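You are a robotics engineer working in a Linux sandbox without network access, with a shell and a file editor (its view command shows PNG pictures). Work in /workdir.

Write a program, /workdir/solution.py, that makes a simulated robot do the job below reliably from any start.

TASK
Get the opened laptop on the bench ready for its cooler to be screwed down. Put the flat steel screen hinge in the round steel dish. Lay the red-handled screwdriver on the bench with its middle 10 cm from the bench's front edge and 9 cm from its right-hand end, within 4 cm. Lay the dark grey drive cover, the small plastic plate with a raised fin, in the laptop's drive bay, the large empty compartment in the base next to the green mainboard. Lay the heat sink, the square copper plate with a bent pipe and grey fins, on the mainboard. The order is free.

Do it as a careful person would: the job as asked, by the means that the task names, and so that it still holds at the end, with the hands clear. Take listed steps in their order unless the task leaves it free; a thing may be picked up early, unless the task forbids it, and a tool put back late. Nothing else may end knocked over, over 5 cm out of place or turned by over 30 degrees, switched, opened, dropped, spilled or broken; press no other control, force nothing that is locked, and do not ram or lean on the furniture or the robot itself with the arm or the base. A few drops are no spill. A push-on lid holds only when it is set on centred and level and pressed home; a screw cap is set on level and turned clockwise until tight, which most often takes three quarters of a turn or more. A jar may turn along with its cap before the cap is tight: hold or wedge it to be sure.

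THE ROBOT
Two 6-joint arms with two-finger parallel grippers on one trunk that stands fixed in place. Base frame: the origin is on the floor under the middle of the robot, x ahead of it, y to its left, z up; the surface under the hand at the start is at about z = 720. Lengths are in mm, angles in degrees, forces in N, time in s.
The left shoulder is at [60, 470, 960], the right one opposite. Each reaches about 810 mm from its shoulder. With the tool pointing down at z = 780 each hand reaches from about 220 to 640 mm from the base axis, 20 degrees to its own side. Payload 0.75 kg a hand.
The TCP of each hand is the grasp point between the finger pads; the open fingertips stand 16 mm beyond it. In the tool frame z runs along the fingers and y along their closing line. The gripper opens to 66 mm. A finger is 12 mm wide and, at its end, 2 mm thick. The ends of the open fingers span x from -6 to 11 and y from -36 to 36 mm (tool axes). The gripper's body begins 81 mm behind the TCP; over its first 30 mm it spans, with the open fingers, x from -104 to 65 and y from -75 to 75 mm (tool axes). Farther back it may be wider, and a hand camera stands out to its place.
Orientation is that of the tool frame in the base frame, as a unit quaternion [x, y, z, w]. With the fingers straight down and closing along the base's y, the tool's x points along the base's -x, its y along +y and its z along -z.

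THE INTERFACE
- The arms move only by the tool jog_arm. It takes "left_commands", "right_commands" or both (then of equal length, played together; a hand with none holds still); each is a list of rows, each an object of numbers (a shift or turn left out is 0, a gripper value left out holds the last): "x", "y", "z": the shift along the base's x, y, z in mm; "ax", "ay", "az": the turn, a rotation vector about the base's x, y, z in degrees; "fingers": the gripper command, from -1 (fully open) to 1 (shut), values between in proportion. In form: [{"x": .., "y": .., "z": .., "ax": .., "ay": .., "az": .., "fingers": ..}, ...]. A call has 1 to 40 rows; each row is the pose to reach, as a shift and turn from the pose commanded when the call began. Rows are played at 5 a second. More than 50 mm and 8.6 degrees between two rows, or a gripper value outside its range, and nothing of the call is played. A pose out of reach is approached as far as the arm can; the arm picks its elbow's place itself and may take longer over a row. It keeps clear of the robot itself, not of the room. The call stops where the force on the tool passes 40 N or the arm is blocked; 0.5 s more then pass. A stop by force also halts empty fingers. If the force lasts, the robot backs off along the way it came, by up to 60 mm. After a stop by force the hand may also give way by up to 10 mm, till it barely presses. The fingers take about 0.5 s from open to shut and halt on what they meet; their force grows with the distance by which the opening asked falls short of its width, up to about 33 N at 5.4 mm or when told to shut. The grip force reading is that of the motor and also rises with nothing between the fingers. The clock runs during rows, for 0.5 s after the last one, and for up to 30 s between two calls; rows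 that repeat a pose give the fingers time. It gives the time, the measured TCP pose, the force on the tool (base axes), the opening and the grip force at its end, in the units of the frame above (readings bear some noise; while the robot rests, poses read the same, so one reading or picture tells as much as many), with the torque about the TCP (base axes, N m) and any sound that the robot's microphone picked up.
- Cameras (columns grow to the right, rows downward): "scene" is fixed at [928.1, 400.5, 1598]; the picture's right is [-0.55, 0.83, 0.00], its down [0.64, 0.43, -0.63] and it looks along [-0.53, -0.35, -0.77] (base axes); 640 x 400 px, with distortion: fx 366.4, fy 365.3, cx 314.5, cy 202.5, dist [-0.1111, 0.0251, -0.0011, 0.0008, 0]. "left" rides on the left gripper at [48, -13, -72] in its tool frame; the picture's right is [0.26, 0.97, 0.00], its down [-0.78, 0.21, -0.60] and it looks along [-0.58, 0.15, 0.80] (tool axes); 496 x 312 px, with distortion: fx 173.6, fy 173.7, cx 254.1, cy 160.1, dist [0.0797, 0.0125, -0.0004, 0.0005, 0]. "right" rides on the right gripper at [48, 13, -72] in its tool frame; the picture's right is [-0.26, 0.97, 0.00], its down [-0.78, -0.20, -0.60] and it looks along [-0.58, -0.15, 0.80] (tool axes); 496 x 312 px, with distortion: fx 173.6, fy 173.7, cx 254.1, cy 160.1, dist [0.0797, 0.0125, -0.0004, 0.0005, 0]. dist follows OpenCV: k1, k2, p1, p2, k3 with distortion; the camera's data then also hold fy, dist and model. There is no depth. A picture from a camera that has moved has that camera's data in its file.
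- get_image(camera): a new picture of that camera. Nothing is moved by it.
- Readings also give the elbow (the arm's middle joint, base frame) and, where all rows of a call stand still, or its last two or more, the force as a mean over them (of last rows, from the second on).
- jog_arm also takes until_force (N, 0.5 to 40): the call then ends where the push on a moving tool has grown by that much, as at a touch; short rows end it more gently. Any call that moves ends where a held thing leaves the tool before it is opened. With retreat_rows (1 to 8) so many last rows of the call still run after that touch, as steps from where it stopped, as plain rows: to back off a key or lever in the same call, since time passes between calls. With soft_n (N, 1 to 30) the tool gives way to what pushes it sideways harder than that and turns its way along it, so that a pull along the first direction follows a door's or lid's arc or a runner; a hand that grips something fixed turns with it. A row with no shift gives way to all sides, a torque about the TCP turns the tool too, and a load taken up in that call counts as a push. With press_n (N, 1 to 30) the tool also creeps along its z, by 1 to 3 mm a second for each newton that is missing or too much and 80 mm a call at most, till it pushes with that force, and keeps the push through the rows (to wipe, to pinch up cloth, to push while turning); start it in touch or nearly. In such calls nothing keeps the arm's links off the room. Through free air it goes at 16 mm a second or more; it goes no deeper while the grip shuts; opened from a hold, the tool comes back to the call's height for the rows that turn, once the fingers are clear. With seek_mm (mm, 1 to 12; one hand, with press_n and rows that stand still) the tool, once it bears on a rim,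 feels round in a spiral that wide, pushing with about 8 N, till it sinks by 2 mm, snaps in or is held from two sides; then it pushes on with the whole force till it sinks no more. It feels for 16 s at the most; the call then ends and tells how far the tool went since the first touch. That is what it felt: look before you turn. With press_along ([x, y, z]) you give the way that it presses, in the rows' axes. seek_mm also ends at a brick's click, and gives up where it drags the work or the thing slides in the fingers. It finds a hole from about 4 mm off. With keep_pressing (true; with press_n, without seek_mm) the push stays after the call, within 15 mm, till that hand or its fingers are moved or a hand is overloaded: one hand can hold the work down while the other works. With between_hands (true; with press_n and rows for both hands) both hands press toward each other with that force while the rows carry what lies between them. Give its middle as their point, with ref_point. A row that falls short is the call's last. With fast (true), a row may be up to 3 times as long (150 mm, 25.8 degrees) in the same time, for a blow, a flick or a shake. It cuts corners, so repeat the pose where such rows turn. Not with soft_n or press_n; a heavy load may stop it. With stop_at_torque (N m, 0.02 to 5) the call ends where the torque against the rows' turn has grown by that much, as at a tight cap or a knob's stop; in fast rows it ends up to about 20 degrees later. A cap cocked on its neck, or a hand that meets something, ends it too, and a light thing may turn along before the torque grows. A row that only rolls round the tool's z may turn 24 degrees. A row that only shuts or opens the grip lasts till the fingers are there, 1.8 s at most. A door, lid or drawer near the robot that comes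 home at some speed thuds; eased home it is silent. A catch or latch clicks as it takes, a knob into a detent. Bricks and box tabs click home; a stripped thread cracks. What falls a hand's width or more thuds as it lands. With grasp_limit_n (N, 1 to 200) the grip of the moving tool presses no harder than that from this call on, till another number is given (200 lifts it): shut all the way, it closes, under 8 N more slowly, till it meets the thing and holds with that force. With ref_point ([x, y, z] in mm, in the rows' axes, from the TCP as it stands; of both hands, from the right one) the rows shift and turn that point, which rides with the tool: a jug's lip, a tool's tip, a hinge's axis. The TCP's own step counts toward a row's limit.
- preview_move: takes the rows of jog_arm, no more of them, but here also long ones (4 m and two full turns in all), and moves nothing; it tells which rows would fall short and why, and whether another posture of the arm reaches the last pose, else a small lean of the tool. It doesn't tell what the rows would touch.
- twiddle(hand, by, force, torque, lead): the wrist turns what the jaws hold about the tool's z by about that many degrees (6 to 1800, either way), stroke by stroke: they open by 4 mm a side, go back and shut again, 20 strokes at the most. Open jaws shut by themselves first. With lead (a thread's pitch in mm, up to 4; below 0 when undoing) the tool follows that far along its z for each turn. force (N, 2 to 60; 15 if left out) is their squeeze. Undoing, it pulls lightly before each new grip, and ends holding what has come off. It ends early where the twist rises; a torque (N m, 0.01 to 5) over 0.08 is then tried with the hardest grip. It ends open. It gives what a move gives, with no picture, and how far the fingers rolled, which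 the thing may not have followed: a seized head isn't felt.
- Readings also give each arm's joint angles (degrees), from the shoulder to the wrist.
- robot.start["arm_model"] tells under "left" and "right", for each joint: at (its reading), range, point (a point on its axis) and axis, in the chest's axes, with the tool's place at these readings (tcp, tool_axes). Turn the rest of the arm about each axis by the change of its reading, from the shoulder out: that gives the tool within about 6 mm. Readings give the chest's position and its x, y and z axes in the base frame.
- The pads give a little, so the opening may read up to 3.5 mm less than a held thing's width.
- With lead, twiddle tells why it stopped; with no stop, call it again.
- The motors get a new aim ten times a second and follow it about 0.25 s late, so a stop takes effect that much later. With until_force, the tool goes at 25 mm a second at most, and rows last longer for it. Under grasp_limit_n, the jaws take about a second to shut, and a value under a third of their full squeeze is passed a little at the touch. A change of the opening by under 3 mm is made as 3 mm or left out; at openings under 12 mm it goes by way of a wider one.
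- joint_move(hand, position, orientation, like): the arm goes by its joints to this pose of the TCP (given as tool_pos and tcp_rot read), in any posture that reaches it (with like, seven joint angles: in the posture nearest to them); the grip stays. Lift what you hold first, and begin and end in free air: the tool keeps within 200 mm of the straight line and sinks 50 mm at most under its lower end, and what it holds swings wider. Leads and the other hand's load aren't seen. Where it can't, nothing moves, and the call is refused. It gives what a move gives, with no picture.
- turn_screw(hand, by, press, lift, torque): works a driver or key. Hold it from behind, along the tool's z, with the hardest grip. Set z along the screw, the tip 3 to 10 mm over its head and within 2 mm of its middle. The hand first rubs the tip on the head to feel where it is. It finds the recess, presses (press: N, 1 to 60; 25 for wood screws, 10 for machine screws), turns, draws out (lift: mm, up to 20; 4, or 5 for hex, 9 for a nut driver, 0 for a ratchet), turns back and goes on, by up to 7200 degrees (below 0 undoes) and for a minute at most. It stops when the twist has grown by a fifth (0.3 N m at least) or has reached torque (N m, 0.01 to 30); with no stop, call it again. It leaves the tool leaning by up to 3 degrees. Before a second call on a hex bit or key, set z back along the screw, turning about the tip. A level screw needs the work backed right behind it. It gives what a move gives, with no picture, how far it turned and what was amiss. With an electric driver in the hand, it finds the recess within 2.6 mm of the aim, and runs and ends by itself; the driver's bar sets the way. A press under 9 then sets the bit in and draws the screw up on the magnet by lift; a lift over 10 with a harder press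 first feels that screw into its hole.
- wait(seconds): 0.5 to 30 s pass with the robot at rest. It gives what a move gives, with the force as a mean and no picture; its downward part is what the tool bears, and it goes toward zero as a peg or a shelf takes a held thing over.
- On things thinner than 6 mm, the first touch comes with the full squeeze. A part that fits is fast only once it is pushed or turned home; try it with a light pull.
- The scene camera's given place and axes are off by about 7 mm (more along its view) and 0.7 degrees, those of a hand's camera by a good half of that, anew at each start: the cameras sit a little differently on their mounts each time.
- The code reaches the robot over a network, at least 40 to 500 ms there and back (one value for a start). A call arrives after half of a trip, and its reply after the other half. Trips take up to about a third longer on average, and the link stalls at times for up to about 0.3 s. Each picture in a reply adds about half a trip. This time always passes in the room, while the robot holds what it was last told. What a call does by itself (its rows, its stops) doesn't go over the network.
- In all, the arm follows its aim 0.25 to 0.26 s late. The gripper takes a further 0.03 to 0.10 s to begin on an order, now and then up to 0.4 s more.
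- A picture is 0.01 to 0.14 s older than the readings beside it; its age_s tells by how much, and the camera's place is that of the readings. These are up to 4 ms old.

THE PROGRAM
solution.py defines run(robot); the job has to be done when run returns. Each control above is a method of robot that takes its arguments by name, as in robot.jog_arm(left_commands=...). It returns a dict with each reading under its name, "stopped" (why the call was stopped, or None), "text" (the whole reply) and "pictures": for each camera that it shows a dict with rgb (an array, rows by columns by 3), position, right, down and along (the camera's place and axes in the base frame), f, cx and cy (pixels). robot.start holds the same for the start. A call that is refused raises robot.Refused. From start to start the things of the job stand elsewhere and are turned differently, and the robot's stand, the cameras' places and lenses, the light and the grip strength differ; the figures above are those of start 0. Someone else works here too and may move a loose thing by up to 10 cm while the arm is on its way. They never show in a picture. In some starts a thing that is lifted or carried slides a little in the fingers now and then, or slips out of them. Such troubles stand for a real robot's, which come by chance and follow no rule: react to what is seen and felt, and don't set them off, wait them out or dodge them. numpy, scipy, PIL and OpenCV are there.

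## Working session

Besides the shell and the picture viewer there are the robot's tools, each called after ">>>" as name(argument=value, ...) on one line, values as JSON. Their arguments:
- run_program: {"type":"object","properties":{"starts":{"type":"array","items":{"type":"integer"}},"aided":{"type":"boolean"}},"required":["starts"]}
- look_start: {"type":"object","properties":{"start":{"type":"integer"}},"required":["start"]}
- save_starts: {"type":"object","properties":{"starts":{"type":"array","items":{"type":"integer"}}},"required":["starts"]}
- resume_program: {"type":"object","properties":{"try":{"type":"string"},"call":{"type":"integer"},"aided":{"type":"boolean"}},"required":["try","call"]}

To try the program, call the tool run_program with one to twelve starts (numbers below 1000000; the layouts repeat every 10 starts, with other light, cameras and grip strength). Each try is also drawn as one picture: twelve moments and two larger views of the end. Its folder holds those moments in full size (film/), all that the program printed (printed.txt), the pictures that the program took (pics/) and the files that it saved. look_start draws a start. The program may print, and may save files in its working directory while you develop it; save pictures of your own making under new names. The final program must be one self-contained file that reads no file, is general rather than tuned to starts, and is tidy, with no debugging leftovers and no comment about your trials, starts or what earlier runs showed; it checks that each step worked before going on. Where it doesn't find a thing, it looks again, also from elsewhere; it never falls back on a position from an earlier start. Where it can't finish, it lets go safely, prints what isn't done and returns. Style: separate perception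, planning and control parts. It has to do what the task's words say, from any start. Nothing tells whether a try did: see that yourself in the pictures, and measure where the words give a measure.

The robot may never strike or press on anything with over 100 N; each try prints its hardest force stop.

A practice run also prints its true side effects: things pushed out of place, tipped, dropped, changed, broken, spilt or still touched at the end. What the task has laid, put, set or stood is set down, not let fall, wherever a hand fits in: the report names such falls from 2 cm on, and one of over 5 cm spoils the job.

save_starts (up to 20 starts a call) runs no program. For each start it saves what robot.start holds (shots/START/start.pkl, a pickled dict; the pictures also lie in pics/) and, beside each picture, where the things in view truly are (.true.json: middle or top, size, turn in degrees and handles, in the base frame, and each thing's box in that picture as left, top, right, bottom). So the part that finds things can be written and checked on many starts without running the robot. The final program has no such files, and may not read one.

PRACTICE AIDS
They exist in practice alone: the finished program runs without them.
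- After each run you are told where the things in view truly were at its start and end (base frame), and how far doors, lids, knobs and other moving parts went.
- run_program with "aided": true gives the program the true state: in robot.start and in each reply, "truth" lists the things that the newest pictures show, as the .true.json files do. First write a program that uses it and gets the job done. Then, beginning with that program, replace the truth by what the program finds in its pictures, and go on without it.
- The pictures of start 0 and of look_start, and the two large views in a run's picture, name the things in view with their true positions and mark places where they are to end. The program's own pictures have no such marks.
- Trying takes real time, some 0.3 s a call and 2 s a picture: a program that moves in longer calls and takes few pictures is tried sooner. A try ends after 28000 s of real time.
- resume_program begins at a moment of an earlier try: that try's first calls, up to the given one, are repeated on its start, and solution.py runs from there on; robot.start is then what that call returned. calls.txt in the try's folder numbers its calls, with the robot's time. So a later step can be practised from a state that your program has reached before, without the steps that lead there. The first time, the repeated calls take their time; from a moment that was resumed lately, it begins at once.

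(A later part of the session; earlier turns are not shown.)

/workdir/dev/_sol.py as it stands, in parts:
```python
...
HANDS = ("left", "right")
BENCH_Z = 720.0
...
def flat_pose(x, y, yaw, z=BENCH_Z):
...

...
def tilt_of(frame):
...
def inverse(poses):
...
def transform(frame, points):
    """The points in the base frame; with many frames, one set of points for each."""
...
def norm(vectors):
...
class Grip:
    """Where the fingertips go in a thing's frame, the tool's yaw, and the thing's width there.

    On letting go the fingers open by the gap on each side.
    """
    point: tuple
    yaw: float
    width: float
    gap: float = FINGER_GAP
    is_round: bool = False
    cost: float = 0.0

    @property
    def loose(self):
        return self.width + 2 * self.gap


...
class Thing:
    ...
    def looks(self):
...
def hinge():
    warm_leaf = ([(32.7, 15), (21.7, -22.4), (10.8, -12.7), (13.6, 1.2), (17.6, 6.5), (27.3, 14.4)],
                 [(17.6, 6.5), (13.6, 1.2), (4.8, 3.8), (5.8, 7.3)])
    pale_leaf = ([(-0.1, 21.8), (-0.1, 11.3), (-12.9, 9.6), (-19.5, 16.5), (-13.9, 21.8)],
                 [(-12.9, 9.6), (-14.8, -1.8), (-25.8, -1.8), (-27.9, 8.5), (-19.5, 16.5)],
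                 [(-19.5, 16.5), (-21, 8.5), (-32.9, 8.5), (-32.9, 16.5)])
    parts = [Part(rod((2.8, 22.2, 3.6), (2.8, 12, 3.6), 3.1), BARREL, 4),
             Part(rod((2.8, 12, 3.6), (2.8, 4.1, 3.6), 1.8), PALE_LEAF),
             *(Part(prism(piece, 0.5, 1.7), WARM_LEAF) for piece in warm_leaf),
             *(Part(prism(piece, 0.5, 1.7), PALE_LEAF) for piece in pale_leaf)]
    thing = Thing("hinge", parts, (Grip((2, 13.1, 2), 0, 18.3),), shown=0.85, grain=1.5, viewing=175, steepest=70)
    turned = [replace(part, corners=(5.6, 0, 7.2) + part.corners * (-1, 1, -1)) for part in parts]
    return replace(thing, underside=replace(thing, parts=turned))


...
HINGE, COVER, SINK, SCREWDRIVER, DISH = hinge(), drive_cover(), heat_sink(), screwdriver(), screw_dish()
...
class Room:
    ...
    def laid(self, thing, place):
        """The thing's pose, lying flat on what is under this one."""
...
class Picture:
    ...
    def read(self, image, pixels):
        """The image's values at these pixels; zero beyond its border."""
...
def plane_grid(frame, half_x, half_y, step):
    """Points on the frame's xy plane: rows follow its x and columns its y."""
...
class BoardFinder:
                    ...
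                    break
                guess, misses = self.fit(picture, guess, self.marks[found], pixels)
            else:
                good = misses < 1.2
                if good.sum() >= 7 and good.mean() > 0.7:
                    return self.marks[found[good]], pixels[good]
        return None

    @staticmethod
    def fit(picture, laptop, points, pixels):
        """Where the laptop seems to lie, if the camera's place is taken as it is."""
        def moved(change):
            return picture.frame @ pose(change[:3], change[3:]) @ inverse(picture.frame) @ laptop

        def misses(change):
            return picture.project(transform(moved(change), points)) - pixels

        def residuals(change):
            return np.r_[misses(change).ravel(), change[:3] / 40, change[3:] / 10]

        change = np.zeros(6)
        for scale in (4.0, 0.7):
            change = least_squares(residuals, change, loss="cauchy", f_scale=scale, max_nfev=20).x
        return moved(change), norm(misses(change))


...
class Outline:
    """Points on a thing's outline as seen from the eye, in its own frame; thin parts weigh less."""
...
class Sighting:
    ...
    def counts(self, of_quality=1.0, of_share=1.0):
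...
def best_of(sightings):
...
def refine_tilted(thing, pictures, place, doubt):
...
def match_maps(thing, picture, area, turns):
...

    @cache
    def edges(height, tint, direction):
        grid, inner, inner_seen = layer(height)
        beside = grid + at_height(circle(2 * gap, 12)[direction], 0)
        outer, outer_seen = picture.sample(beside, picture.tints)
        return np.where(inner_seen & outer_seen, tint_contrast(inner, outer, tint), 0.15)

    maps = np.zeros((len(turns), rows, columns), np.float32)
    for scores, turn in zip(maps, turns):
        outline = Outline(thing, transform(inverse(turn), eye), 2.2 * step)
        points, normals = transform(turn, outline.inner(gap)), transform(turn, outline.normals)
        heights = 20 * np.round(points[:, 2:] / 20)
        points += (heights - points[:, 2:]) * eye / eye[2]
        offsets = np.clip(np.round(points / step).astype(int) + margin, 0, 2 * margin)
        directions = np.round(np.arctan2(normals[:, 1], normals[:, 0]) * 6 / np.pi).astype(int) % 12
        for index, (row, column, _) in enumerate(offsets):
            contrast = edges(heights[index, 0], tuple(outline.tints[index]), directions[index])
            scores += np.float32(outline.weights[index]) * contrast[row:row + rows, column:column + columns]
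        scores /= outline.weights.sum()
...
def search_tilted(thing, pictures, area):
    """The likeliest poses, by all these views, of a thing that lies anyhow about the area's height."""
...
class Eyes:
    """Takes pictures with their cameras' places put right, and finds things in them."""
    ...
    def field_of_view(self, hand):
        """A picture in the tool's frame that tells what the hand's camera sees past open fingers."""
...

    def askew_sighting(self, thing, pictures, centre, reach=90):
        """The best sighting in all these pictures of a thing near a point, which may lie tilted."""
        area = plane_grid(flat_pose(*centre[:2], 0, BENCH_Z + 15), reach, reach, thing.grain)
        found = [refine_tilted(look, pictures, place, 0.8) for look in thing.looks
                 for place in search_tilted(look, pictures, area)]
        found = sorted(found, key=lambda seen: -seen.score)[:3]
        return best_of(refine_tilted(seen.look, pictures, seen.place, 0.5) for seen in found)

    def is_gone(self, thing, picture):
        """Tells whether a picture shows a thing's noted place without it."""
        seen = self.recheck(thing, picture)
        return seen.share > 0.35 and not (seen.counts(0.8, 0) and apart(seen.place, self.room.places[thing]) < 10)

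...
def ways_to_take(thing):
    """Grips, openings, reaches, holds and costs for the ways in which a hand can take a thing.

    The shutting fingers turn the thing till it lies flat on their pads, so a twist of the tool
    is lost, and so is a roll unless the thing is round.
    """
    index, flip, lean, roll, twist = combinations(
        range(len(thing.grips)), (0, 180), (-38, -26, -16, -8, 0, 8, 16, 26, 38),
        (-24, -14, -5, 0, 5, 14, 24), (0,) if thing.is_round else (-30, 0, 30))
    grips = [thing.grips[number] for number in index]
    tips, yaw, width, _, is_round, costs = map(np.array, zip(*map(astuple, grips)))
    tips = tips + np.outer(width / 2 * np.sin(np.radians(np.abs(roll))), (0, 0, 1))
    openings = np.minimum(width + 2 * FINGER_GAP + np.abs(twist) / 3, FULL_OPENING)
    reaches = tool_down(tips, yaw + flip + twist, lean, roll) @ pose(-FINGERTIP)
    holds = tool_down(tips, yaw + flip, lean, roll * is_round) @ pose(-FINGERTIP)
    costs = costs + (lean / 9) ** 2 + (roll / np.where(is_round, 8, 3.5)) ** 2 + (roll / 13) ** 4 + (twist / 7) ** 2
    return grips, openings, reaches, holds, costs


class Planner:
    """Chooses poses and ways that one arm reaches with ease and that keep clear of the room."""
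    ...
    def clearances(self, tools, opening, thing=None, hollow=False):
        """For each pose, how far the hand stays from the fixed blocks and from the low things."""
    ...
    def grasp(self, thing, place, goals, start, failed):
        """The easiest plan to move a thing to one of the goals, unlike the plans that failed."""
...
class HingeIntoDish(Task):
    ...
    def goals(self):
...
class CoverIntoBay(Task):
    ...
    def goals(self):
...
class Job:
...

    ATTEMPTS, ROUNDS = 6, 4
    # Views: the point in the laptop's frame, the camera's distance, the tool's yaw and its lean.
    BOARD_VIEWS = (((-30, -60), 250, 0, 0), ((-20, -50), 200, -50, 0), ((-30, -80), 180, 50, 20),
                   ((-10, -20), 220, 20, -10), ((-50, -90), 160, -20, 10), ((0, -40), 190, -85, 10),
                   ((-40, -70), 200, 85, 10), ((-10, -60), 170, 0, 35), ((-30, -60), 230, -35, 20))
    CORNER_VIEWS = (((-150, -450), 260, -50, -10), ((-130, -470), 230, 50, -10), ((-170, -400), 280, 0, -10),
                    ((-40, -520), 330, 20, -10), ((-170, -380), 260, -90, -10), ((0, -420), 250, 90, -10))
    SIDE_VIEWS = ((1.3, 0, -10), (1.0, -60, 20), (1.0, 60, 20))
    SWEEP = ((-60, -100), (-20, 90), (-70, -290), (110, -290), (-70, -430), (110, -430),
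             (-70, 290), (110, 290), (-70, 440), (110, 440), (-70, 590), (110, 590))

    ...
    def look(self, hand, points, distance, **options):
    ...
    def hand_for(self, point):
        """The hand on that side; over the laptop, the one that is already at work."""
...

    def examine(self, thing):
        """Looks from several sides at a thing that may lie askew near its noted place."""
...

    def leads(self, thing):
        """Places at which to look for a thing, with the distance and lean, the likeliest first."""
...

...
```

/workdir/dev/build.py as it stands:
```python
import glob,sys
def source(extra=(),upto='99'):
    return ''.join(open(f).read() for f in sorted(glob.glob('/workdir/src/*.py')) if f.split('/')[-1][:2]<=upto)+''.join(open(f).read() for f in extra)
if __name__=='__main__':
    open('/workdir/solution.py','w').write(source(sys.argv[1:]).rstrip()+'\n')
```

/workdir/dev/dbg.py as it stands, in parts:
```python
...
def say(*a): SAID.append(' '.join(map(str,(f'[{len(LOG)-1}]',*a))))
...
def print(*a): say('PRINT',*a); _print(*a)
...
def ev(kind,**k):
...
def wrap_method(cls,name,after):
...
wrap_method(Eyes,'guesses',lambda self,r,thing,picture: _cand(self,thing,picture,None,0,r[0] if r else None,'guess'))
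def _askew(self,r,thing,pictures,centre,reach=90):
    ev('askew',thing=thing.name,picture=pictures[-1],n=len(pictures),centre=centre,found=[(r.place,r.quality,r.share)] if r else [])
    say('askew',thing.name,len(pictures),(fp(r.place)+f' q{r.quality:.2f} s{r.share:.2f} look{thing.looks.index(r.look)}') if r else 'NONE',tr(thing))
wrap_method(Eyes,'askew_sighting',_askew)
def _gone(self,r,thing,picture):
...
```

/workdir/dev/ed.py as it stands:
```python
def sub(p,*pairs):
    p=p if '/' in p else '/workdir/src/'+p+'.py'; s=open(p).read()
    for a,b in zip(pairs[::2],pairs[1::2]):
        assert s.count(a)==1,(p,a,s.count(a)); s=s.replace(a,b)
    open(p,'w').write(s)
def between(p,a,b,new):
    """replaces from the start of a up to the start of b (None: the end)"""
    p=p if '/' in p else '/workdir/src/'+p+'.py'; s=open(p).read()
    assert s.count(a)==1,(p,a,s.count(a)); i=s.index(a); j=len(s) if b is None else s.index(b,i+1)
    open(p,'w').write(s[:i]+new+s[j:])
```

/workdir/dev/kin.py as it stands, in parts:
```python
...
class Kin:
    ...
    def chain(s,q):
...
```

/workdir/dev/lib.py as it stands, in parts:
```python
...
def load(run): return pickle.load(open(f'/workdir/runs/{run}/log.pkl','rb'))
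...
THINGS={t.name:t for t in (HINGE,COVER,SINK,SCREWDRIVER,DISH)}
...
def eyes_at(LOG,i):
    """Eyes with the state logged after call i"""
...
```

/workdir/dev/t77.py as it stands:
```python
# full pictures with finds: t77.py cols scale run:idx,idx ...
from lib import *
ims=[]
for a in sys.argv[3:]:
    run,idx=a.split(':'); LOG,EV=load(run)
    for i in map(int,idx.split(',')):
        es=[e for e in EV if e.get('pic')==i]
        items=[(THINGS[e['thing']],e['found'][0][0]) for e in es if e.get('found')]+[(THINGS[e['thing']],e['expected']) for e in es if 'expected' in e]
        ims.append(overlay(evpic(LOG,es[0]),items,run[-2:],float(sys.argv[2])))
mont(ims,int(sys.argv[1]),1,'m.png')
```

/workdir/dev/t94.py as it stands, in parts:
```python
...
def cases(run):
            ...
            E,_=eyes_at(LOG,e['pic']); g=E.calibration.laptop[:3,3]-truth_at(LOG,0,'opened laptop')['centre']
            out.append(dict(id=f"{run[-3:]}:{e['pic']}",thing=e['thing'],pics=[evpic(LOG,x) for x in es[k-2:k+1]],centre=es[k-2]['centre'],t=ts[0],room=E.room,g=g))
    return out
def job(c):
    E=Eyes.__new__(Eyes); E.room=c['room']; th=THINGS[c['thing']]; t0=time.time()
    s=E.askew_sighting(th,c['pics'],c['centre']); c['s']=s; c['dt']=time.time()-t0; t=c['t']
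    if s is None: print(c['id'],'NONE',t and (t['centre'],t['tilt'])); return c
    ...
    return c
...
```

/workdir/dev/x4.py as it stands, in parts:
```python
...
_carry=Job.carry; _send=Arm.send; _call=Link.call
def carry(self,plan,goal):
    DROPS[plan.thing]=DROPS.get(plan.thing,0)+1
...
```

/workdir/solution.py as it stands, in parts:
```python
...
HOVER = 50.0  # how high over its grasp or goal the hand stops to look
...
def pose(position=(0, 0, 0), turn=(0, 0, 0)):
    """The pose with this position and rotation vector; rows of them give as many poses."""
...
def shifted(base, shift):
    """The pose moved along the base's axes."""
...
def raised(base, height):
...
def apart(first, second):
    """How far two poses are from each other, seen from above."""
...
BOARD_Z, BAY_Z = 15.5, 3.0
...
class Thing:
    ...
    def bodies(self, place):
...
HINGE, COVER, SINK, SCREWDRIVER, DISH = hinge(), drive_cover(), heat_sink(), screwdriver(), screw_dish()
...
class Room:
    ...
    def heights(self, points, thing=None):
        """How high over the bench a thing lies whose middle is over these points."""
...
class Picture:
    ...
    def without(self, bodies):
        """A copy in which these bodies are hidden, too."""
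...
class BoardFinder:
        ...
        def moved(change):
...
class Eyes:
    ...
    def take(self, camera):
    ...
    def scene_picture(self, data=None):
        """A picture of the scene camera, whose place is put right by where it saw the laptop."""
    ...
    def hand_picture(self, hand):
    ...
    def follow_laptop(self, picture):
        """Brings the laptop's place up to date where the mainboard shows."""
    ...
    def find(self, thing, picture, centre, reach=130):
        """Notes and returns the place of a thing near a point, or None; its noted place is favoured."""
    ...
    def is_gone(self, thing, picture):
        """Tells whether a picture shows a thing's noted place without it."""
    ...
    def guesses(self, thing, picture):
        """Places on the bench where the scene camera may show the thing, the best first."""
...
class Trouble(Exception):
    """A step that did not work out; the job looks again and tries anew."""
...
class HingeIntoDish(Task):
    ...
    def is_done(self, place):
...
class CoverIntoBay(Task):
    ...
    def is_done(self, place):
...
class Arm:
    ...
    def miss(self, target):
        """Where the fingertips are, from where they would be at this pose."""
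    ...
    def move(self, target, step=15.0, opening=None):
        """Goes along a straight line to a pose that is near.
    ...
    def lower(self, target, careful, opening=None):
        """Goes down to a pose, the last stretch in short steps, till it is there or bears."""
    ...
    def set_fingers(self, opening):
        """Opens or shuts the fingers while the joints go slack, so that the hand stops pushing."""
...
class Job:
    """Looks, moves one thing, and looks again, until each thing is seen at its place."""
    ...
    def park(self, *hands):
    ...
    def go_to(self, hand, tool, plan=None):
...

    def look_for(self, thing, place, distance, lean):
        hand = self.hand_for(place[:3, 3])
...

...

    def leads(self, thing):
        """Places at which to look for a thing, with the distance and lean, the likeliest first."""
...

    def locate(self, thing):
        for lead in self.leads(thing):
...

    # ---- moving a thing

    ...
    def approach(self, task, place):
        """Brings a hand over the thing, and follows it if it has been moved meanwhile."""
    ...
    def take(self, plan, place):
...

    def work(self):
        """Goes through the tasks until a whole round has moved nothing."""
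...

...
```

```bash
cd /workdir/dev; cat > e1.py <<'E'
from ed import *
sub('21_things','''    On letting go the fingers open by the gap on each side.
''','''    On letting go the fingers open by the gap on each side. Finesse tells how badly the grip
    bears a tool that is rolled or twisted.
''','''    is_round: bool = False
    cost: float = 0.0
''','''    is_round: bool = False
    finesse: float = 1.0
    cost: float = 0.0
''','Grip((2, 13.1, 2), 0, 18.3)','Grip((2, 13.1, 2), 0, 18.3, finesse=3)')
sub('50_plan','tips, yaw, width, _, is_round, costs =','tips, yaw, width, _, is_round, finesse, costs =','''    costs = costs + (lean / 9) ** 2 + (roll / np.where(is_round, 8, 3.5)) ** 2 + (roll / 13) ** 4 + (twist / 7) ** 2
    return grips, openings, reaches, holds, costs
''','''    skew = (roll / np.where(is_round, 8, 3.5)) ** 2 + (roll / 13) ** 4 + (twist / 7) ** 2
    return grips, openings, reaches, holds, costs + (lean / 9) ** 2 + finesse * skew
''')
sub('32_outline','''    maps = np.zeros((len(turns), rows, columns), np.float32)
    for scores, turn in zip(maps, turns):
        outline = Outline(thing, transform(inverse(turn), eye), 2.2 * step)
''','''    @cache
    def outline_from(*direction):
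        return Outline(thing, np.multiply(direction, norm(eye) / norm(direction)), 2.2 * step)

    maps = np.zeros((len(turns), rows, columns), np.float32)
    for scores, turn in zip(maps, turns):
        outline = outline_from(*np.round(9 * eye @ turn[:3, :3] / norm(eye)))
''')
between('35_eyes','    def askew_sighting','    def is_gone','''    @staticmethod
    def askew_sighting(thing, pictures, centre, reach, coarseness):
        """The best sighting in all these pictures of a thing near a point, which may lie tilted."""
        grain = coarseness * thing.grain
        area = plane_grid(flat_pose(*centre[:2], 0, BENCH_Z + 15), reach, reach, grain)
        found = [refine_tilted(look, pictures, place, 0.8) for look in thing.looks
                 for place in search_tilted(replace(look, grain=grain), pictures, area)]
        found = sorted(found, key=lambda seen: -seen.score)[:3]
        return best_of(refine_tilted(seen.look, pictures, seen.place, 0.5) for seen in found)

''')
between('70_job','    def examine','    def leads','''    def side_views(self, thing, place, distance):
        hand, points = self.hand_for(place[:3, 3]), transform(place, thing.corners)
        return [self.look(hand, points, distance, yaw=yaw, lean=lean) for yaw, lean in self.SIDE_VIEWS]

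    def examine(self, thing):
        """Looks from several sides, widely and then closely, for a thing that may lie askew."""
        place = self.room.places[thing]
        for scale, reach, least in ((1.4, 130, 0.6), (1.0, 45, 0.9)):
            pictures = self.side_views(thing, place, scale * thing.viewing)
            seen = self.eyes.askew_sighting(thing, pictures, place[:3, 3], reach, scale)
            if not (seen and seen.counts(least, least)):
                return None
            place = self.room.laid(thing, seen.place)
        is_flat = norm(transform(place, thing.corners) - transform(seen.place, thing.corners)).max() < 6
        self.room.places[thing] = place if is_flat else seen.place
        return self.room.places[thing]

''')
sub('70_job','SIDE_VIEWS = ((1.3, 0, -10), (1.0, -60, 20), (1.0, 60, 20))','SIDE_VIEWS = ((0, -10), (-60, 20), (60, 20))')
E
python3 e1.py; python3 - <<'E'
s=open('dbg.py').read()
s=s.replace('''def _askew(self,r,thing,pictures,centre,reach=90):
    ev('askew',thing=thing.name,picture=pictures[-1],n=len(pictures),centre=centre,found=[(r.place,r.quality,r.share)] if r else [])
''','''def _askew(r,thing,pictures,centre,reach,coarse):
    for n,p in enumerate(pictures): ev('askew',thing=thing.name,picture=p,n=n+1,centre=centre,reach=reach,coarse=coarse,look=r and thing.looks.index(r.look),found=[(r.place,r.quality,r.share)] if r else [])
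''').replace("say('askew',thing.name,len(pictures),","say('askew',thing.name,reach,").replace("wrap_method(Eyes,'askew_sighting',_askew)","_as=Eyes.askew_sighting\ndef _as2(*a):\n    r=_as(*a); _askew(r,*a); return r\nEyes.askew_sighting=staticmethod(_as2)")
open('dbg.py','w').write(s)
s=open('t94.py').read()
s=s.replace("c['pics'],c['centre'])","c['pics'],c['centre'],*c['how'])").replace("room=E.room,","room=E.room,how=(e.get('reach',130),e.get('coarse',1.4)),run=run,i=e['pic'],")
open('t94.py','w').write(s)
s=open('t77.py').read()
s=s.replace("items=[(THINGS[e['thing']],","items=[(THINGS[e['thing']].looks[e.get('look') or 0],")
open('t77.py','w').write(s)
E
python3 t94.py 'hinge,heat sink' '022*' | grep -v "113:1[469]\|114:1[58]\|114:224"; cat > t95.py <<'E'
# planner dry run on askew.pkl
from lib import *
for c in pickle.load(open('askew.pkl','rb')):
    if c.get('bad',True): continue
    LOG,EV=load(c['run']); E,pic=eyes_at(LOG,c['i']); r=E.room; th=THINGS[c['thing']]; place=r.places[th]=c['s'][0]
    task={HINGE:HingeIntoDish,SINK:SinkOntoBoard,COVER:CoverIntoBay}[th](r)
    ps=[Planner(h,E.calibration.chains[h],r,E.field_of_view(h)).grasp(th,place,task.goals(),np.zeros(6),[]) for h in HANDS]; p=min(ps,key=lambda p:p.cost)
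    P=Planner(p.hand,E.calibration.chains[p.hand],r,E.field_of_view(p.hand))
    print(c['id'],th.name,f'tilt {tilt_of(place):.0f} cost {p.cost:.0f} lean {np.degrees(np.arcsin(-p.reach[2,0])):.0f} roll {np.degrees(np.arcsin(p.reach[2,1])):.0f} open {p.opening:.0f} tool tilt {180-tilt_of(place@p.reach):.0f}',P.clearances((place@p.reach)[None],p.opening,th,True).ravel().round())
E
python3 t95.py
```

```text
110:142 hinge ok  q0.72 s0.90 err [ 1. -0.] tilt 174/174 z 721/717 off 111 34s
110:162 hinge ok  q0.68 s1.00 err [ 0. -0.] tilt 174/174 z 721/717 off 23 34s
110:208 heat  BAD q0.66 s0.96 err [6. 3.] tilt 21/19 z 716/705 off 15 5s
111:154 hinge ok  q0.68 s1.00 err [-3.  0.] tilt 2/0 z 719/720 off 55 34s
111:198 heat  ok  q0.69 s0.90 err [4. 6.] tilt 7/3 z 727/733 off 10 4s
113:115 hinge ok  q0.69 s1.00 err [-3.  1.] tilt 46/46 z 719/720 off 50 34s
113:221 heat  ok  q0.81 s0.99 err [ 6. -0.] tilt 10/6 z 717/721 off 20 4s
114:128 hinge ok  q0.58 s1.00 err [-1. -0.] tilt 154/155 z 721/716 off 60 35s
114:253 heat  ok  q0.68 s0.95 err [5. 2.] tilt 5/6 z 729/724 off 52 5s
118:114 hinge ok  q0.81 s1.00 err [ 0. -1.] tilt 29/29 z 732/729 off 1 35s
118:160 heat  ok  q0.70 s0.96 err [2. 7.] tilt 14/11 z 724/723 off 19 5s
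119:116 hinge ok  q0.78 s0.95 err [-0. -0.] tilt 175/174 z 720/717 off 43 40s
119:135 hinge ok  q0.78 s1.00 err [ 0. -0.] tilt 176/174 z 720/717 off 12 43s
119:180 heat  BAD q0.77 s0.64 err [-9.  2.] tilt 8/9 z 721/721 off 125 5s
110:142 hinge tilt 6 cost 26 lean 0 roll 5 open 36 tool tilt 7 [82.  2.]
110:162 hinge tilt 6 cost 84 lean -26 roll 0 open 46 tool tilt 22 [82.  4.]
111:154 hinge tilt 2 cost 1 lean 0 roll 0 open 36 tool tilt 2 [100.  18.]
111:198 heat sink tilt 7 cost 19 lean 8 roll 0 open 46 tool tilt 12 [69.  3.]
113:115 hinge tilt 46 cost 11 lean -16 roll 0 open 36 tool tilt 30 [131.  10.]
113:194 hinge tilt 44 cost 13 lean -16 roll 0 open 36 tool tilt 28 [132.   9.]
113:221 heat sink tilt 10 cost 19 lean 16 roll 5 open 46 tool tilt 22 [78.  6.]
114:128 hinge tilt 26 cost 61 lean -8 roll 5 open 36 tool tilt 30 [125.  -2.]
114:253 heat sink tilt 5 cost 30 lean 16 roll 0 open 56 tool tilt 12 [79.  9.]
118:114 hinge tilt 29 cost 9 lean -8 roll 0 open 36 tool tilt 37 [145.   8.]
118:160 heat sink tilt 14 cost 17 lean 0 roll 5 open 24 tool tilt 19 [32. 59.]
119:116 hinge tilt 5 cost 40 lean 26 roll 5 open 36 tool tilt 32 [34.  1.]
119:135 hinge tilt 4 cost 26 lean 0 roll 0 open 36 tool tilt 4 [75.  0.]
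```

```bash
cd /workdir/dev; cat > e1.py <<'E'
from ed import *
between('70_job','    def carry(self','    def work(self','''    def held(self, plan):
        """The pose of the thing between the fingers."""
        return self.arms[plan.hand].tool @ inverse(plan.hold)

    def check_hold(self, plan):
        if self.arms[plan.hand].is_empty:
            raise Trouble(f"the {plan.thing.name} has slipped")

    def carry(self, plan, goal):
        """Takes the held thing to over its goal."""
        self.go_to(plan.hand, raised(goal @ plan.hold, HOVER), plan)
        self.check_hold(plan)

    def lay(self, plan, goal):
        self.arms[plan.hand].lower(goal @ plan.hold, 22)
        self.check_hold(plan)

    def deliver(self, plan):
        """Lifts the held thing and lays it at its goal, unless that is a dish that has been moved."""
        arm = self.arms[plan.hand]
        arm.move(raised(arm.tool, HOVER))
        self.carry(plan, plan.goal)
        if plan.thing in (HINGE, SCREWDRIVER):
            picture = self.eyes.hand_picture(plan.hand).without(plan.thing.bodies(self.held(plan)))
            if self.eyes.is_gone(DISH, picture):
                raise Trouble("the dish has been moved")
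        self.lay(plan, plan.goal)

    def drag(self, plan):
        arm, tool = self.arms[plan.hand], plan.goal @ plan.hold
        for _ in range(3):
            arm.move(tool, 8)
            if norm(arm.miss(tool)[:2]) < 2:
                break

    def put_back(self, plan, place):
        """Sets a thing that hangs in the air down where it came from, or else right below."""
        try:
            self.carry(plan, place)
        except Trouble:
            self.check_hold(plan)
            place = self.room.laid(plan.thing, self.held(plan))
        self.lay(plan, place)

    def let_go(self, plan, place):
        arm = self.arms[plan.hand]
        self.room.places[plan.thing] = self.room.laid(plan.thing, place)
        arm.set_fingers(max(plan.grip.loose, arm.opening + 8))
        arm.move(raised(arm.tool, HOVER))

    def break_off(self, task, plan, start):
        """Ends a move that went wrong, and notes where to look for the thing."""
        arm, place = self.arms[plan.hand], self.held(plan)
        if not arm.is_empty:
            task.failed_plans.append(plan)
            if place[2, 3] > self.room.laid(plan.thing, place)[2, 3] + 18:
                with suppress(Trouble):
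                    self.put_back(plan, start)
                place = self.held(plan)
        if arm.is_empty and plan.thing is not DISH:
            # A thing that slips lands a little way back along the hand's path.
            back = start[:3, 3] - place[:3, 3]
            task.has_fallen, place = True, shifted(place, back * min(1, 45 / (norm(back) + 1)))
        self.let_go(plan, place)

    def move_thing(self, task, place):
        plan, place = self.approach(task, place)
        self.moves += 1
        try:
            self.take(plan, place)
        except Trouble:
            task.failed_plans.append(plan)
            self.let_go(plan, place)
            raise
        try:
            (self.drag if plan.thing is DISH else self.deliver)(plan)
        except Trouble:
            self.break_off(task, plan, place)
            raise
        task.has_fallen = False
        self.let_go(plan, self.held(plan))

    # ---- the tasks

    def do(self, task):
        """Works at a task till its thing is seen at its place, laid and not fallen there."""
        for attempts_left in reversed(range(self.ATTEMPTS + 1)):
            try:
                place = self.locate(task.thing, task.is_in_doubt)
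                task.is_in_doubt = False
                if task.is_done(place) and not (task.has_fallen and attempts_left):
                    return True
                if task.preparation and not self.do(task.preparation) and DISH not in self.room.places:
                    return False
                if attempts_left:
                    self.move_thing(task, place)
            except Trouble as trouble:
                print(f"{task.thing.name}: {trouble}")
                if task.thing not in self.room.places:
                    return False
                task.is_in_doubt = task.thing is not DISH
        return False

''')
between('70_job','    def locate(self','    # ---- moving a thing','''    def locate(self, thing, is_in_doubt=False):
        """Finds a thing and notes its place."""
        looks = (partial(self.look_for, thing, *lead) for lead in self.leads(thing))
        for look in chain([partial(self.examine, thing)] if is_in_doubt else [], looks):
            with suppress(Trouble):
                place = look()
                if place is not None:
                    return place
        raise Trouble(f"the {thing.name} is not found")

''')
E
python3 e1.py; python3 - <<'E'
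from ed import *
between('70_job','    def leads(self','    # ---- moving a thing','''    def findings(self, thing, is_in_doubt):
        """Looks for a thing in one way after another, the likeliest first."""
        sweep = [self.room.laid(thing, self.room.laptop @ pose((*point, 0))) for point in self.SWEEP]
        last = self.room.places.get(thing, sweep[0])
        if is_in_doubt:
            yield self.examine(thing, last)
        yield self.look_for(thing, last, 1.0, 10)
        yield self.look_for(thing, last, 1.3, -10)
        if not is_in_doubt and thing is not DISH:
            yield self.examine(thing, last)
        self.room.places.pop(thing, None)
        self.park(*HANDS)
        for place in self.eyes.guesses(thing, self.eyes.scene_picture())[:2]:
            yield self.look_for(thing, place, 1.0, 10)
        for place in sorted(sweep, key=lambda place: apart(place, last)):
            yield self.look_for(thing, place, 1.2, 0)

    def locate(self, thing, is_in_doubt=False):
        for place in self.findings(thing, is_in_doubt):
            if place is not None:
                return place
        raise Trouble(f"the {thing.name} is not found")

''')
between('70_job','    def look_for(self','    def findings(self','''    def views_of(self, thing, place, scale, directions):
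        """Pictures of a thing's place from those of these yaws and leans that a hand gets to."""
        hand, points, pictures = self.hand_for(place[:3, 3]), transform(place, thing.corners), []
        for yaw, lean in directions:
            with suppress(Trouble):
                pictures.append(self.look(hand, points, scale * thing.viewing, yaw=yaw, lean=lean))
        return pictures

    def look_for(self, thing, place, scale, lean):
        """Looks once for a thing that lies flat near a place."""
        for picture in self.views_of(thing, place, scale, [(None, lean)]):
            if self.room.heights(place[:3, 3]) in (BOARD_Z, BAY_Z):
                self.eyes.follow_laptop(picture)
            return self.eyes.find(thing, picture, place[:3, 3])
        return None

    def examine(self, thing, place):
        """Looks from several sides, widely and then closely, for a thing that may lie askew."""
        for scale, reach, least in ((1.4, 130, 0.6), (1.0, 45, 0.9)):
            pictures = self.views_of(thing, place, scale, self.SIDE_VIEWS)
            seen = pictures and self.eyes.askew_sighting(thing, pictures, place[:3, 3], reach, scale)
            if not (seen and seen.counts(least, least)):
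                return None
            place = self.room.laid(thing, seen.place)
        is_flat = norm(transform(place, thing.corners) - transform(seen.place, thing.corners)).max() < 6
        self.room.places[thing] = place if is_flat else seen.place
        return self.room.places[thing]

''')
E
cat > x5.py <<'E'
NDROP=3; Job.ATTEMPTS=7
_init=Job.__init__
def _i5(self,r):
    _init(self,r); self.tasks=[t for t in self.tasks if t.thing in (HINGE,COVER)]
Job.__init__=_i5
E
python3 build.py dbg.py x4.py x5.py; python3 -c "import ast;ast.parse(open('/workdir/solution.py').read())"; grep -n "leads" *.py | head
```

```text
_sol.py:1558:    """Moves one hand to true poses; each joint's command leads by its sag and its friction's play."""
_sol.py:1816:    def leads(self, thing):
_sol.py:1830:        for lead in self.leads(thing):
e1.py:108:        looks = (partial(self.look_for, thing, *lead) for lead in self.leads(thing))
```

>>> run_program(starts=[123,124,125,126,128,129], aided=true)

```text
start 123: the program ran to its end; ended at 1165 s after 333 calls; force stops 0; side effects: none; picture: runs/023_start123/film.png
truly, at the start (base frame, mm): steel screen hinge middle [415.0, -55.0, 739.0], turned -90.0 degrees; screw dish middle [464.0, -213.0, 741.0], turned -158.0 degrees; red screwdriver middle [646.0, -194.0, 729.0], turned -173.0 degrees; repair bench top [688.0, 383.0, 720.0], turned -90.0 degrees; grey drive cover middle [609.0, 319.0, 733.0], turned 52.0 degrees; laptop drive bay top [483.0, 168.0, 723.0], turned -90.0 degrees; copper heat sink middle [438.0, 363.0, 725.0], turned -87.0 degrees; green mainboard middle [474.0, 18.0, 734.0], turned -90.0 degrees; opened laptop middle [501.0, 70.0, 731.0], turned -90.0 degrees; silver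 fan rotor middle [582.0, 13.0, 743.0], turned to 0.0 degrees (shut 0.0, open 360.0); silver blower fan middle [588.0, 13.0, 742.0], turned -76.0 degrees; laptop screen lid middle [691.0, 69.0, 835.0], turned to 124.0 degrees (shut 0.0, open 124.0)
truly, at the end (base frame, mm): steel screen hinge middle [415.0, -55.0, 739.0], turned -90.0 degrees; screw dish middle [464.0, -213.0, 741.0], turned -158.0 degrees; red screwdriver middle [646.0, -194.0, 729.0], turned -173.0 degrees; repair bench top [688.0, 383.0, 720.0], turned -90.0 degrees; grey drive cover middle [477.0, 171.0, 735.0], turned 89.0 degrees; laptop drive bay top [483.0, 168.0, 723.0], turned -90.0 degrees; copper heat sink middle [438.0, 363.0, 725.0], turned -87.0 degrees; green mainboard middle [474.0, 18.0, 734.0], turned -90.0 degrees; white ribbon cable middle [682.0, -381.0, 721.0], its own corners [[648.0, -367.0, 720.0], [709.0, -405.0, 720.0], [716.0, -395.0, 720.0], [655.0, -357.0, 720.0]], 100% lying open
truly, parts that move: silver fan rotor turns from 0 (shut) to 360 (open) degrees: 0 at the start, 0 to 0 on the way, 0 at the end; laptop screen lid turns from 0 (shut) to 124 (open) degrees: 124 at the start, 124 to 124.1 on the way, 124.1 at the end; mainboard start button slides from 0 (shut) to 1 (open) mm: -0 at the start, -0 to -0 on the way, -0 at the end; grey fan rotor turns from 0 (shut) to 360 (open) degrees: 0 at the start, 0 to 0 on the way, 0 at the end; spray bottle trigger turns from 0 (shut) to 20 (open) degrees: -0 at the start, -0 to -0 on the way, -0 at the end
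hinge: no hand can move the hinge
hinge: no hand can move the hinge
hinge: no hand can move the hinge
hinge: no hand can move the hinge
hinge: no hand can move the hinge
hinge: no hand can move the hinge
hinge: no hand can move the hinge
drive cover: dropped on purpose
drive cover: dropped on purpose
drive cover: dropped on purpose
Not done: the hinge is not in the dish.
calls 334 pics 132 cpu 616

start 124: the program ran to its end; ended at 930 s after 264 calls; force stops 0; side effects: none; picture: runs/023_start124/film.png
truly, at the start (base frame, mm): steel screen hinge middle [365.0, -55.0, 739.0], turned -90.0 degrees; screw dish middle [381.0, -199.0, 741.0], turned -94.0 degrees; red screwdriver middle [577.0, -259.0, 729.0], turned 95.0 degrees; repair bench top [638.0, 384.0, 720.0], turned -90.0 degrees; grey drive cover middle [559.0, 309.0, 733.0], turned -88.0 degrees; laptop drive bay top [433.0, 168.0, 723.0], turned -90.0 degrees; copper heat sink middle [383.0, 446.0, 725.0], turned 2.0 degrees; green mainboard middle [424.0, 18.0, 734.0], turned -90.0 degrees; opened laptop middle [451.0, 70.0, 731.0], turned -90.0 degrees; laptop screen lid middle [641.0, 70.0, 835.0], turned to 124.0 degrees (shut 0.0, open 124.0); silver fan rotor middle [532.0, 13.0, 743.0], turned to 0.0 degrees (shut 0.0, open 360.0); silver blower fan middle [538.0, 13.0, 742.0], turned -76.0 degrees; white antenna wire middle [694.0, 254.0, 721.0]
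truly, at the end (base frame, mm): steel screen hinge middle [365.0, -55.0, 739.0], turned -90.0 degrees; screw dish middle [381.0, -199.0, 741.0], turned -94.0 degrees; red screwdriver middle [577.0, -259.0, 729.0], turned 95.0 degrees; grey drive cover middle [441.0, 167.0, 735.0], turned -90.0 degrees; laptop drive bay top [433.0, 168.0, 723.0], turned -90.0 degrees; copper heat sink middle [383.0, 446.0, 725.0], turned 2.0 degrees; green mainboard middle [424.0, 18.0, 734.0], turned -90.0 degrees; white ribbon cable middle [632.0, -381.0, 721.0], its own corners [[598.0, -367.0, 720.0], [659.0, -405.0, 720.0], [666.0, -395.0, 720.0], [605.0, -357.0, 720.0]], 100% lying open
truly, parts that move: laptop screen lid turns from 0 (shut) to 124 (open) degrees: 124 at the start, 124 to 124.4 on the way, 124.4 at the end; silver fan rotor turns from 0 (shut) to 360 (open) degrees: 0 at the start, 0 to 0.5 on the way, 0.5 at the end; mainboard start button slides from 0 (shut) to 1 (open) mm: -0 at the start, -0 to -0 on the way, -0 at the end
hinge: the fingers do not get round the hinge
hinge: no hand can move the hinge
hinge: no hand can move the hinge
hinge: no hand can move the hinge
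hinge: no hand can move the hinge
hinge: no hand can move the hinge
hinge: no hand can move the hinge
drive cover: dropped on purpose
drive cover: dropped on purpose
drive cover: dropped on purpose
Not done: the hinge is not in the dish.
calls 265 pics 99 cpu 509

start 125: the program ran to its end; ended at 725 s after 278 calls; force stops 0; side effects: none; picture: runs/023_start125/film.png
truly, at the start (base frame, mm): steel screen hinge middle [415.0, -5.0, 739.0], turned -90.0 degrees; screw dish middle [395.0, -149.0, 741.0], turned 9.0 degrees; red screwdriver middle [612.0, -137.0, 729.0], turned -108.0 degrees; repair bench top [688.0, 434.0, 720.0], turned -90.0 degrees; grey drive cover middle [569.0, 501.0, 733.0], turned -176.0 degrees; laptop drive bay top [483.0, 218.0, 723.0], turned -90.0 degrees; copper heat sink middle [434.0, 377.0, 725.0], turned 1.0 degrees; green mainboard middle [474.0, 68.0, 734.0], turned -90.0 degrees; opened laptop middle [501.0, 120.0, 731.0], turned -90.0 degrees; silver fan rotor middle [582.0, 63.0, 743.0], turned to 0.0 degrees (shut 0.0, open 360.0); silver blower fan middle [588.0, 63.0, 742.0], turned -76.0 degrees
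truly, at the end (base frame, mm): steel screen hinge middle [397.0, -150.0, 737.0], turned -91.0 degrees; screw dish middle [395.0, -149.0, 741.0], turned 8.0 degrees; repair bench top [688.0, 434.0, 720.0], turned -90.0 degrees; grey drive cover middle [470.0, 224.0, 735.0], turned 90.0 degrees; laptop drive bay top [483.0, 218.0, 723.0], turned -90.0 degrees; copper heat sink middle [434.0, 377.0, 725.0], turned 1.0 degrees; green mainboard middle [474.0, 68.0, 734.0], turned -90.0 degrees; opened laptop middle [500.0, 120.0, 731.0], turned -90.0 degrees
truly, parts that move: silver fan rotor turns from 0 (shut) to 360 (open) degrees: 0 at the start, 0 to 0 on the way, 0 at the end; laptop screen lid turns from 0 (shut) to 124 (open) degrees: 124 at the start, 124 to 124.2 on the way, 124.2 at the end; mainboard start button slides from 0 (shut) to 1 (open) mm: -0 at the start, -0 to -0 on the way, -0 at the end; grey fan rotor turns from 0 (shut) to 360 (open) degrees: 0 at the start, 0 to 0 on the way, 0 at the end
hinge: dropped on purpose
hinge: dropped on purpose
hinge: dropped on purpose
drive cover: dropped on purpose
drive cover: dropped on purpose
drive cover: dropped on purpose
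All four things are at their places.
calls 279 pics 83 cpu 261

start 126: the program ran to its end; ended at 692 s after 258 calls; force stops 0; side effects: none; picture: runs/023_start126/film.png
truly, at the start (base frame, mm): steel screen hinge middle [415.0, -5.0, 739.0], turned -90.0 degrees; screw dish middle [379.0, -138.0, 741.0], turned 1.0 degrees; red screwdriver middle [625.0, -137.0, 729.0], turned -131.0 degrees; repair bench top [688.0, 433.0, 720.0], turned -90.0 degrees; grey drive cover middle [595.0, 478.0, 733.0], turned 111.0 degrees; laptop drive bay top [483.0, 218.0, 723.0], turned -90.0 degrees; copper heat sink middle [389.0, 477.0, 725.0], turned -77.0 degrees; green mainboard middle [474.0, 68.0, 734.0], turned -90.0 degrees; opened laptop middle [501.0, 120.0, 731.0], turned -90.0 degrees; laptop screen lid middle [691.0, 119.0, 835.0], turned to 124.0 degrees (shut 0.0, open 124.0); white antenna wire middle [744.0, 304.0, 721.0]; silver fan rotor middle [582.0, 63.0, 743.0], turned to 0.0 degrees (shut 0.0, open 360.0); silver blower fan middle [588.0, 63.0, 742.0], turned -76.0 degrees
truly, at the end (base frame, mm): steel screen hinge middle [380.0, -137.0, 737.0], turned -90.0 degrees; screw dish middle [379.0, -138.0, 741.0], turned 1.0 degrees; red screwdriver middle [625.0, -137.0, 729.0], turned -131.0 degrees; repair bench top [688.0, 433.0, 720.0], turned -90.0 degrees; grey drive cover middle [477.0, 223.0, 735.0], turned 90.0 degrees; laptop drive bay top [483.0, 218.0, 723.0], turned -90.0 degrees; copper heat sink middle [389.0, 477.0, 725.0], turned -77.0 degrees; green mainboard middle [474.0, 68.0, 734.0], turned -90.0 degrees; opened laptop middle [501.0, 120.0, 731.0], turned -90.0 degrees
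truly, parts that move: laptop screen lid turns from 0 (shut) to 124 (open) degrees: 124 at the start, 124 to 124.1 on the way, 124.1 at the end; silver fan rotor turns from 0 (shut) to 360 (open) degrees: 0 at the start, 0 to 0 on the way, 0 at the end; mainboard start button slides from 0 (shut) to 1 (open) mm: -0 at the start, -0 to -0 on the way, -0 at the end; grey fan rotor turns from 0 (shut) to 360 (open) degrees: 0 at the start, 0 to 0 on the way, 0 at the end
hinge: dropped on purpose
hinge: dropped on purpose
hinge: dropped on purpose
drive cover: dropped on purpose
drive cover: dropped on purpose
drive cover: dropped on purpose
All four things are at their places.
calls 259 pics 77 cpu 254

start 128: the program ran to its end; ended at 715 s after 262 calls; force stops 0; side effects: none; picture: runs/023_start128/film.png
truly, at the start (base frame, mm): steel screen hinge middle [365.0, -5.0, 739.0], turned -90.0 degrees; screw dish middle [377.0, -192.0, 741.0], turned -93.0 degrees; red screwdriver middle [538.0, -124.0, 729.0], turned -38.0 degrees; repair bench top [638.0, 433.0, 720.0], turned -90.0 degrees; grey drive cover middle [469.0, 505.0, 733.0], turned -148.0 degrees; laptop drive bay top [433.0, 218.0, 723.0], turned -90.0 degrees; copper heat sink middle [416.0, 371.0, 725.0], turned -90.0 degrees; green mainboard middle [424.0, 68.0, 734.0], turned -90.0 degrees; opened laptop middle [451.0, 120.0, 731.0], turned -90.0 degrees; laptop screen lid middle [641.0, 119.0, 835.0], turned to 124.0 degrees (shut 0.0, open 124.0); silver fan rotor middle [532.0, 63.0, 743.0], turned to 0.0 degrees (shut 0.0, open 360.0); silver blower fan middle [538.0, 63.0, 742.0], turned -76.0 degrees; white antenna wire middle [694.0, 304.0, 721.0]
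truly, at the end (base frame, mm): steel screen hinge middle [379.0, -197.0, 737.0], turned 140.0 degrees; screw dish middle [377.0, -192.0, 741.0], turned -93.0 degrees; red screwdriver middle [538.0, -124.0, 729.0], turned -38.0 degrees; repair bench top [638.0, 433.0, 720.0], turned -90.0 degrees; grey drive cover middle [420.0, 223.0, 735.0], turned 90.0 degrees; laptop drive bay top [433.0, 218.0, 723.0], turned -90.0 degrees; copper heat sink middle [416.0, 371.0, 725.0], turned -90.0 degrees; green mainboard middle [424.0, 68.0, 734.0], turned -90.0 degrees; white ribbon cable middle [632.0, -331.0, 721.0], its own corners [[598.0, -317.0, 720.0], [659.0, -355.0, 720.0], [666.0, -345.0, 720.0], [605.0, -307.0, 720.0]], 100% lying open; opened laptop middle [451.0, 120.0, 731.0], turned -90.0 degrees
truly, parts that move: laptop screen lid turns from 0 (shut) to 124 (open) degrees: 124 at the start, 124 to 124.1 on the way, 124.1 at the end; silver fan rotor turns from 0 (shut) to 360 (open) degrees: 0 at the start, 0 to 0 on the way, 0 at the end; mainboard start button slides from 0 (shut) to 1 (open) mm: -0 at the start, -0 to -0 on the way, -0 at the end; grey fan rotor turns from 0 (shut) to 360 (open) degrees: 0 at the start, 0 to 0 on the way, 0 at the end
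hinge: dropped on purpose
hinge: dropped on purpose
hinge: dropped on purpose
drive cover: dropped on purpose
drive cover: dropped on purpose
drive cover: dropped on purpose
All four things are at their places.
calls 263 pics 79 cpu 260

start 129: the program ran to its end; ended at 847 s after 277 calls; force stops 0; side effects: none; picture: runs/023_start129/film.png
truly, at the start (base frame, mm): steel screen hinge middle [365.0, 45.0, 739.0], turned -90.0 degrees; screw dish middle [356.0, -136.0, 741.0], turned -56.0 degrees; red screwdriver middle [591.0, -138.0, 729.0], turned 167.0 degrees; repair bench top [638.0, 484.0, 720.0], turned -90.0 degrees; grey drive cover middle [548.0, 425.0, 733.0], turned -7.0 degrees; laptop drive bay top [433.0, 268.0, 723.0], turned -90.0 degrees; copper heat sink middle [402.0, 551.0, 725.0], turned -86.0 degrees; green mainboard middle [424.0, 118.0, 734.0], turned -90.0 degrees; opened laptop middle [451.0, 170.0, 731.0], turned -90.0 degrees; laptop screen lid middle [641.0, 170.0, 835.0], turned to 124.0 degrees (shut 0.0, open 124.0); silver fan rotor middle [532.0, 113.0, 743.0], turned to 0.0 degrees (shut 0.0, open 360.0); silver blower fan middle [538.0, 113.0, 742.0], turned -76.0 degrees
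truly, at the end (base frame, mm): steel screen hinge middle [355.0, -136.0, 737.0], turned -120.0 degrees; screw dish middle [356.0, -136.0, 741.0], turned -56.0 degrees; red screwdriver middle [591.0, -138.0, 729.0], turned 167.0 degrees; repair bench top [638.0, 484.0, 720.0], turned -90.0 degrees; grey drive cover middle [442.0, 264.0, 735.0], turned -91.0 degrees; laptop drive bay top [433.0, 268.0, 723.0], turned -90.0 degrees; copper heat sink middle [402.0, 551.0, 725.0], turned -86.0 degrees; green mainboard middle [424.0, 118.0, 734.0], turned -90.0 degrees; opened laptop middle [451.0, 170.0, 731.0], turned -90.0 degrees; silver fan plug middle [534.0, 186.0, 740.0], turned -78.0 degrees; silver fan lead middle [535.0, 162.0, 745.0]; laptop screen lid middle [642.0, 170.0, 834.0], turned to 124.1 degrees (shut 0.0, open 124.0); white ribbon cable middle [632.0, -281.0, 721.0], its own corners [[598.0, -267.0, 720.0], [659.0, -305.0, 720.0], [666.0, -295.0, 720.0], [605.0, -257.0, 720.0]], 100% lying open; silver fan rotor middle [532.0, 113.0, 743.0], turned to 0.0 degrees (shut 0.0, open 360.0)
truly, parts that move: laptop screen lid turns from 0 (shut) to 124 (open) degrees: 124 at the start, 124 to 124.1 on the way, 124.1 at the end; silver fan rotor turns from 0 (shut) to 360 (open) degrees: 0 at the start, 0 to 0 on the way, 0 at the end; mainboard start button slides from 0 (shut) to 1 (open) mm: -0 at the start, -0 to -0 on the way, -0 at the end
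hinge: dropped on purpose
hinge: dropped on purpose
hinge: dropped on purpose
drive cover: dropped on purpose
drive cover: dropped on purpose
drive cover: dropped on purpose
All four things are at their places.
calls 278 pics 84 cpu 312
```

```bash
cd /workdir/dev; cat > dl.sh <<'E'
# dl.sh run from n
tail -n +$2 /workdir/runs/$1/dbg.txt | head -$3 | sed -E 's/ +/ /g; s/\[ /[/g; s/\. / /g; s/\.\]/]/g; s/drive cover/cover/; s/heat sink/sink/; s/screwdriver/screw/' | cut -c1-135
E
chmod +x dl.sh; ./dl.sh 023_start123 1 14; echo; ./dl.sh 023_start124 1 22
```

```text
[19] no board left 8
[41] bench 3 [325.4 -437.1 720 ] y-0 t0 laptop [503.1 67.6 720 ] y-0 t0 T [501.0, 70.0, 731.0] [array([-2 , -1.5, -2.5]), array([-0.5, 
[41] guess dish [738.9 362.8 720 ] y0 t0 q0.45 s0.50 next q0.32 s1.00 T [464 -213 741] y-158 t0 z720.0
[41] guess sink [737.1 380.1 734.5] y58 t0 q0.52 s0.48 next q0.92 s0.17 T [438 363 725] y-87 t0 z719.0
[41] guess cover NONE next q0.42 s1.00 T [609 319 733] y52 t0 z720.0
[41] guess screw [650.1 -199.3 720 ] y-172 t0 q0.56 s1.00 next q0.49 s1.00 T [646 -194 729] y-173 t1 z719.0
[44] find dish NONE next q0.37 s0.67 T [464 -213 741] y-158 t0 z720.0
[46] find dish NONE next q0.49 s0.37 T [464 -213 741] y-158 t0 z720.0
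[48] guess dish NONE next q0.48 s0.33 T [464 -213 741] y-158 t0 z720.0
[50] find dish NONE next q0.38 s0.57 T [464 -213 741] y-158 t0 z720.0
[52] find dish NONE next q0.24 s0.44 T [464 -213 741] y-158 t0 z720.0
[54] find dish NONE next q0.24 s0.92 T [464 -213 741] y-158 t0 z720.0
[56] find dish NONE next q0.38 s0.60 T [464 -213 741] y-158 t0 z720.0
[58] find dish NONE next q0.41 s0.67 T [464 -213 741] y-158 t0 z720.0

[41] bench 3 [282.6 -434.2 720 ] y0 t0 laptop [456.2 74.8 720 ] y0 t0 T [451.0, 70.0, 731.0] [array([2.8, 0.3, -4.1]), array([-1.2, -1.
[41] guess dish [389.4 -194.2 720 ] y0 t0 q0.76 s0.91 next q0.49 s1.00 T [381 -199 741] y-94 t0 z720.0
[41] guess sink [385.9 443.8 720 ] y1 t0 q0.90 s1.00 next q0.67 s0.32 T [383 446 725] y2 t0 z719.0
[41] guess cover [561.2 308.8 720 ] y-84 t0 q0.73 s0.49 next q0.81 s0.34 T [559 309 733] y-88 t0 z720.0
[41] guess screw [584.8 -251 720 ] y95 t0 q0.75 s1.00 next q0.54 s0.98 T [577 -259 729] y95 t1 z719.0
[43] find dish [388.3 -193.4 720 ] y0 t0 q0.81 s0.86 T [381 -199 741] y-94 t0 z720.0
[45] find hinge [530.3 45.4 735.5] y-120 t0 q0.57 s1.00 next q0.90 s0.85 T [365 -55 739] y0 t0 z736.0
[47] find dish [386.6 -195.7 720 ] y0 t0 q0.81 s0.82 T [381 -199 741] y-94 t0 z720.0
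[47] plan hinge right w18.3 cost 67.9 lean 38 roll 0 goal [-71.1 -270.5 14.5] y-60 t0
[49] find hinge [531.6 46.2 735.5] y-124 t0 q0.47 s0.88 next q0.51 s1.00 T [365 -55 739] y0 t0 z736.0
[57] lowered open 36.0 miss [0.7 1.7 13.6] f [-9.6, -10.9, 12.2]
[58] fingers 44 44.2
[59] PRINT hinge: the fingers do not get round the hinge
[66] askew hinge 130 [562.9 -49.1 731.6] y-172 t58 q0.67 s0.92 look1 T [365 -55 739] y0 t0 z736.0
[72] askew hinge 45 [564.3 -57.4 731.1] y-94 t71 q0.73 s1.00 look1 T [365 -55 739] y0 t0 z736.0
[74] find dish [386.7 -195.7 720 ] y0 t0 q0.76 s0.81 T [381 -199 741] y-94 t0 z720.0
[74] PRINT hinge: no hand can move the hinge
[80] askew hinge 130 [563.2 -55.1 733.8] y-100 t71 q0.78 s1.00 look1 T [365 -55 739] y0 t0 z736.0
[86] askew hinge 45 [562.8 -52.4 734.3] y-89 t70 q0.71 s1.00 look1 T [365 -55 739] y0 t0 z736.0
[88] find dish [387.1 -197.4 720 ] y0 t0 q0.79 s0.81 T [381 -199 741] y-94 t0 z720.0
[88] PRINT hinge: no hand can move the hinge
[94] askew hinge 130 [568.2 -57.3 716.9] y117 t74 q0.78 s1.00 look1 T [365 -55 739] y0 t0 z736.0
```

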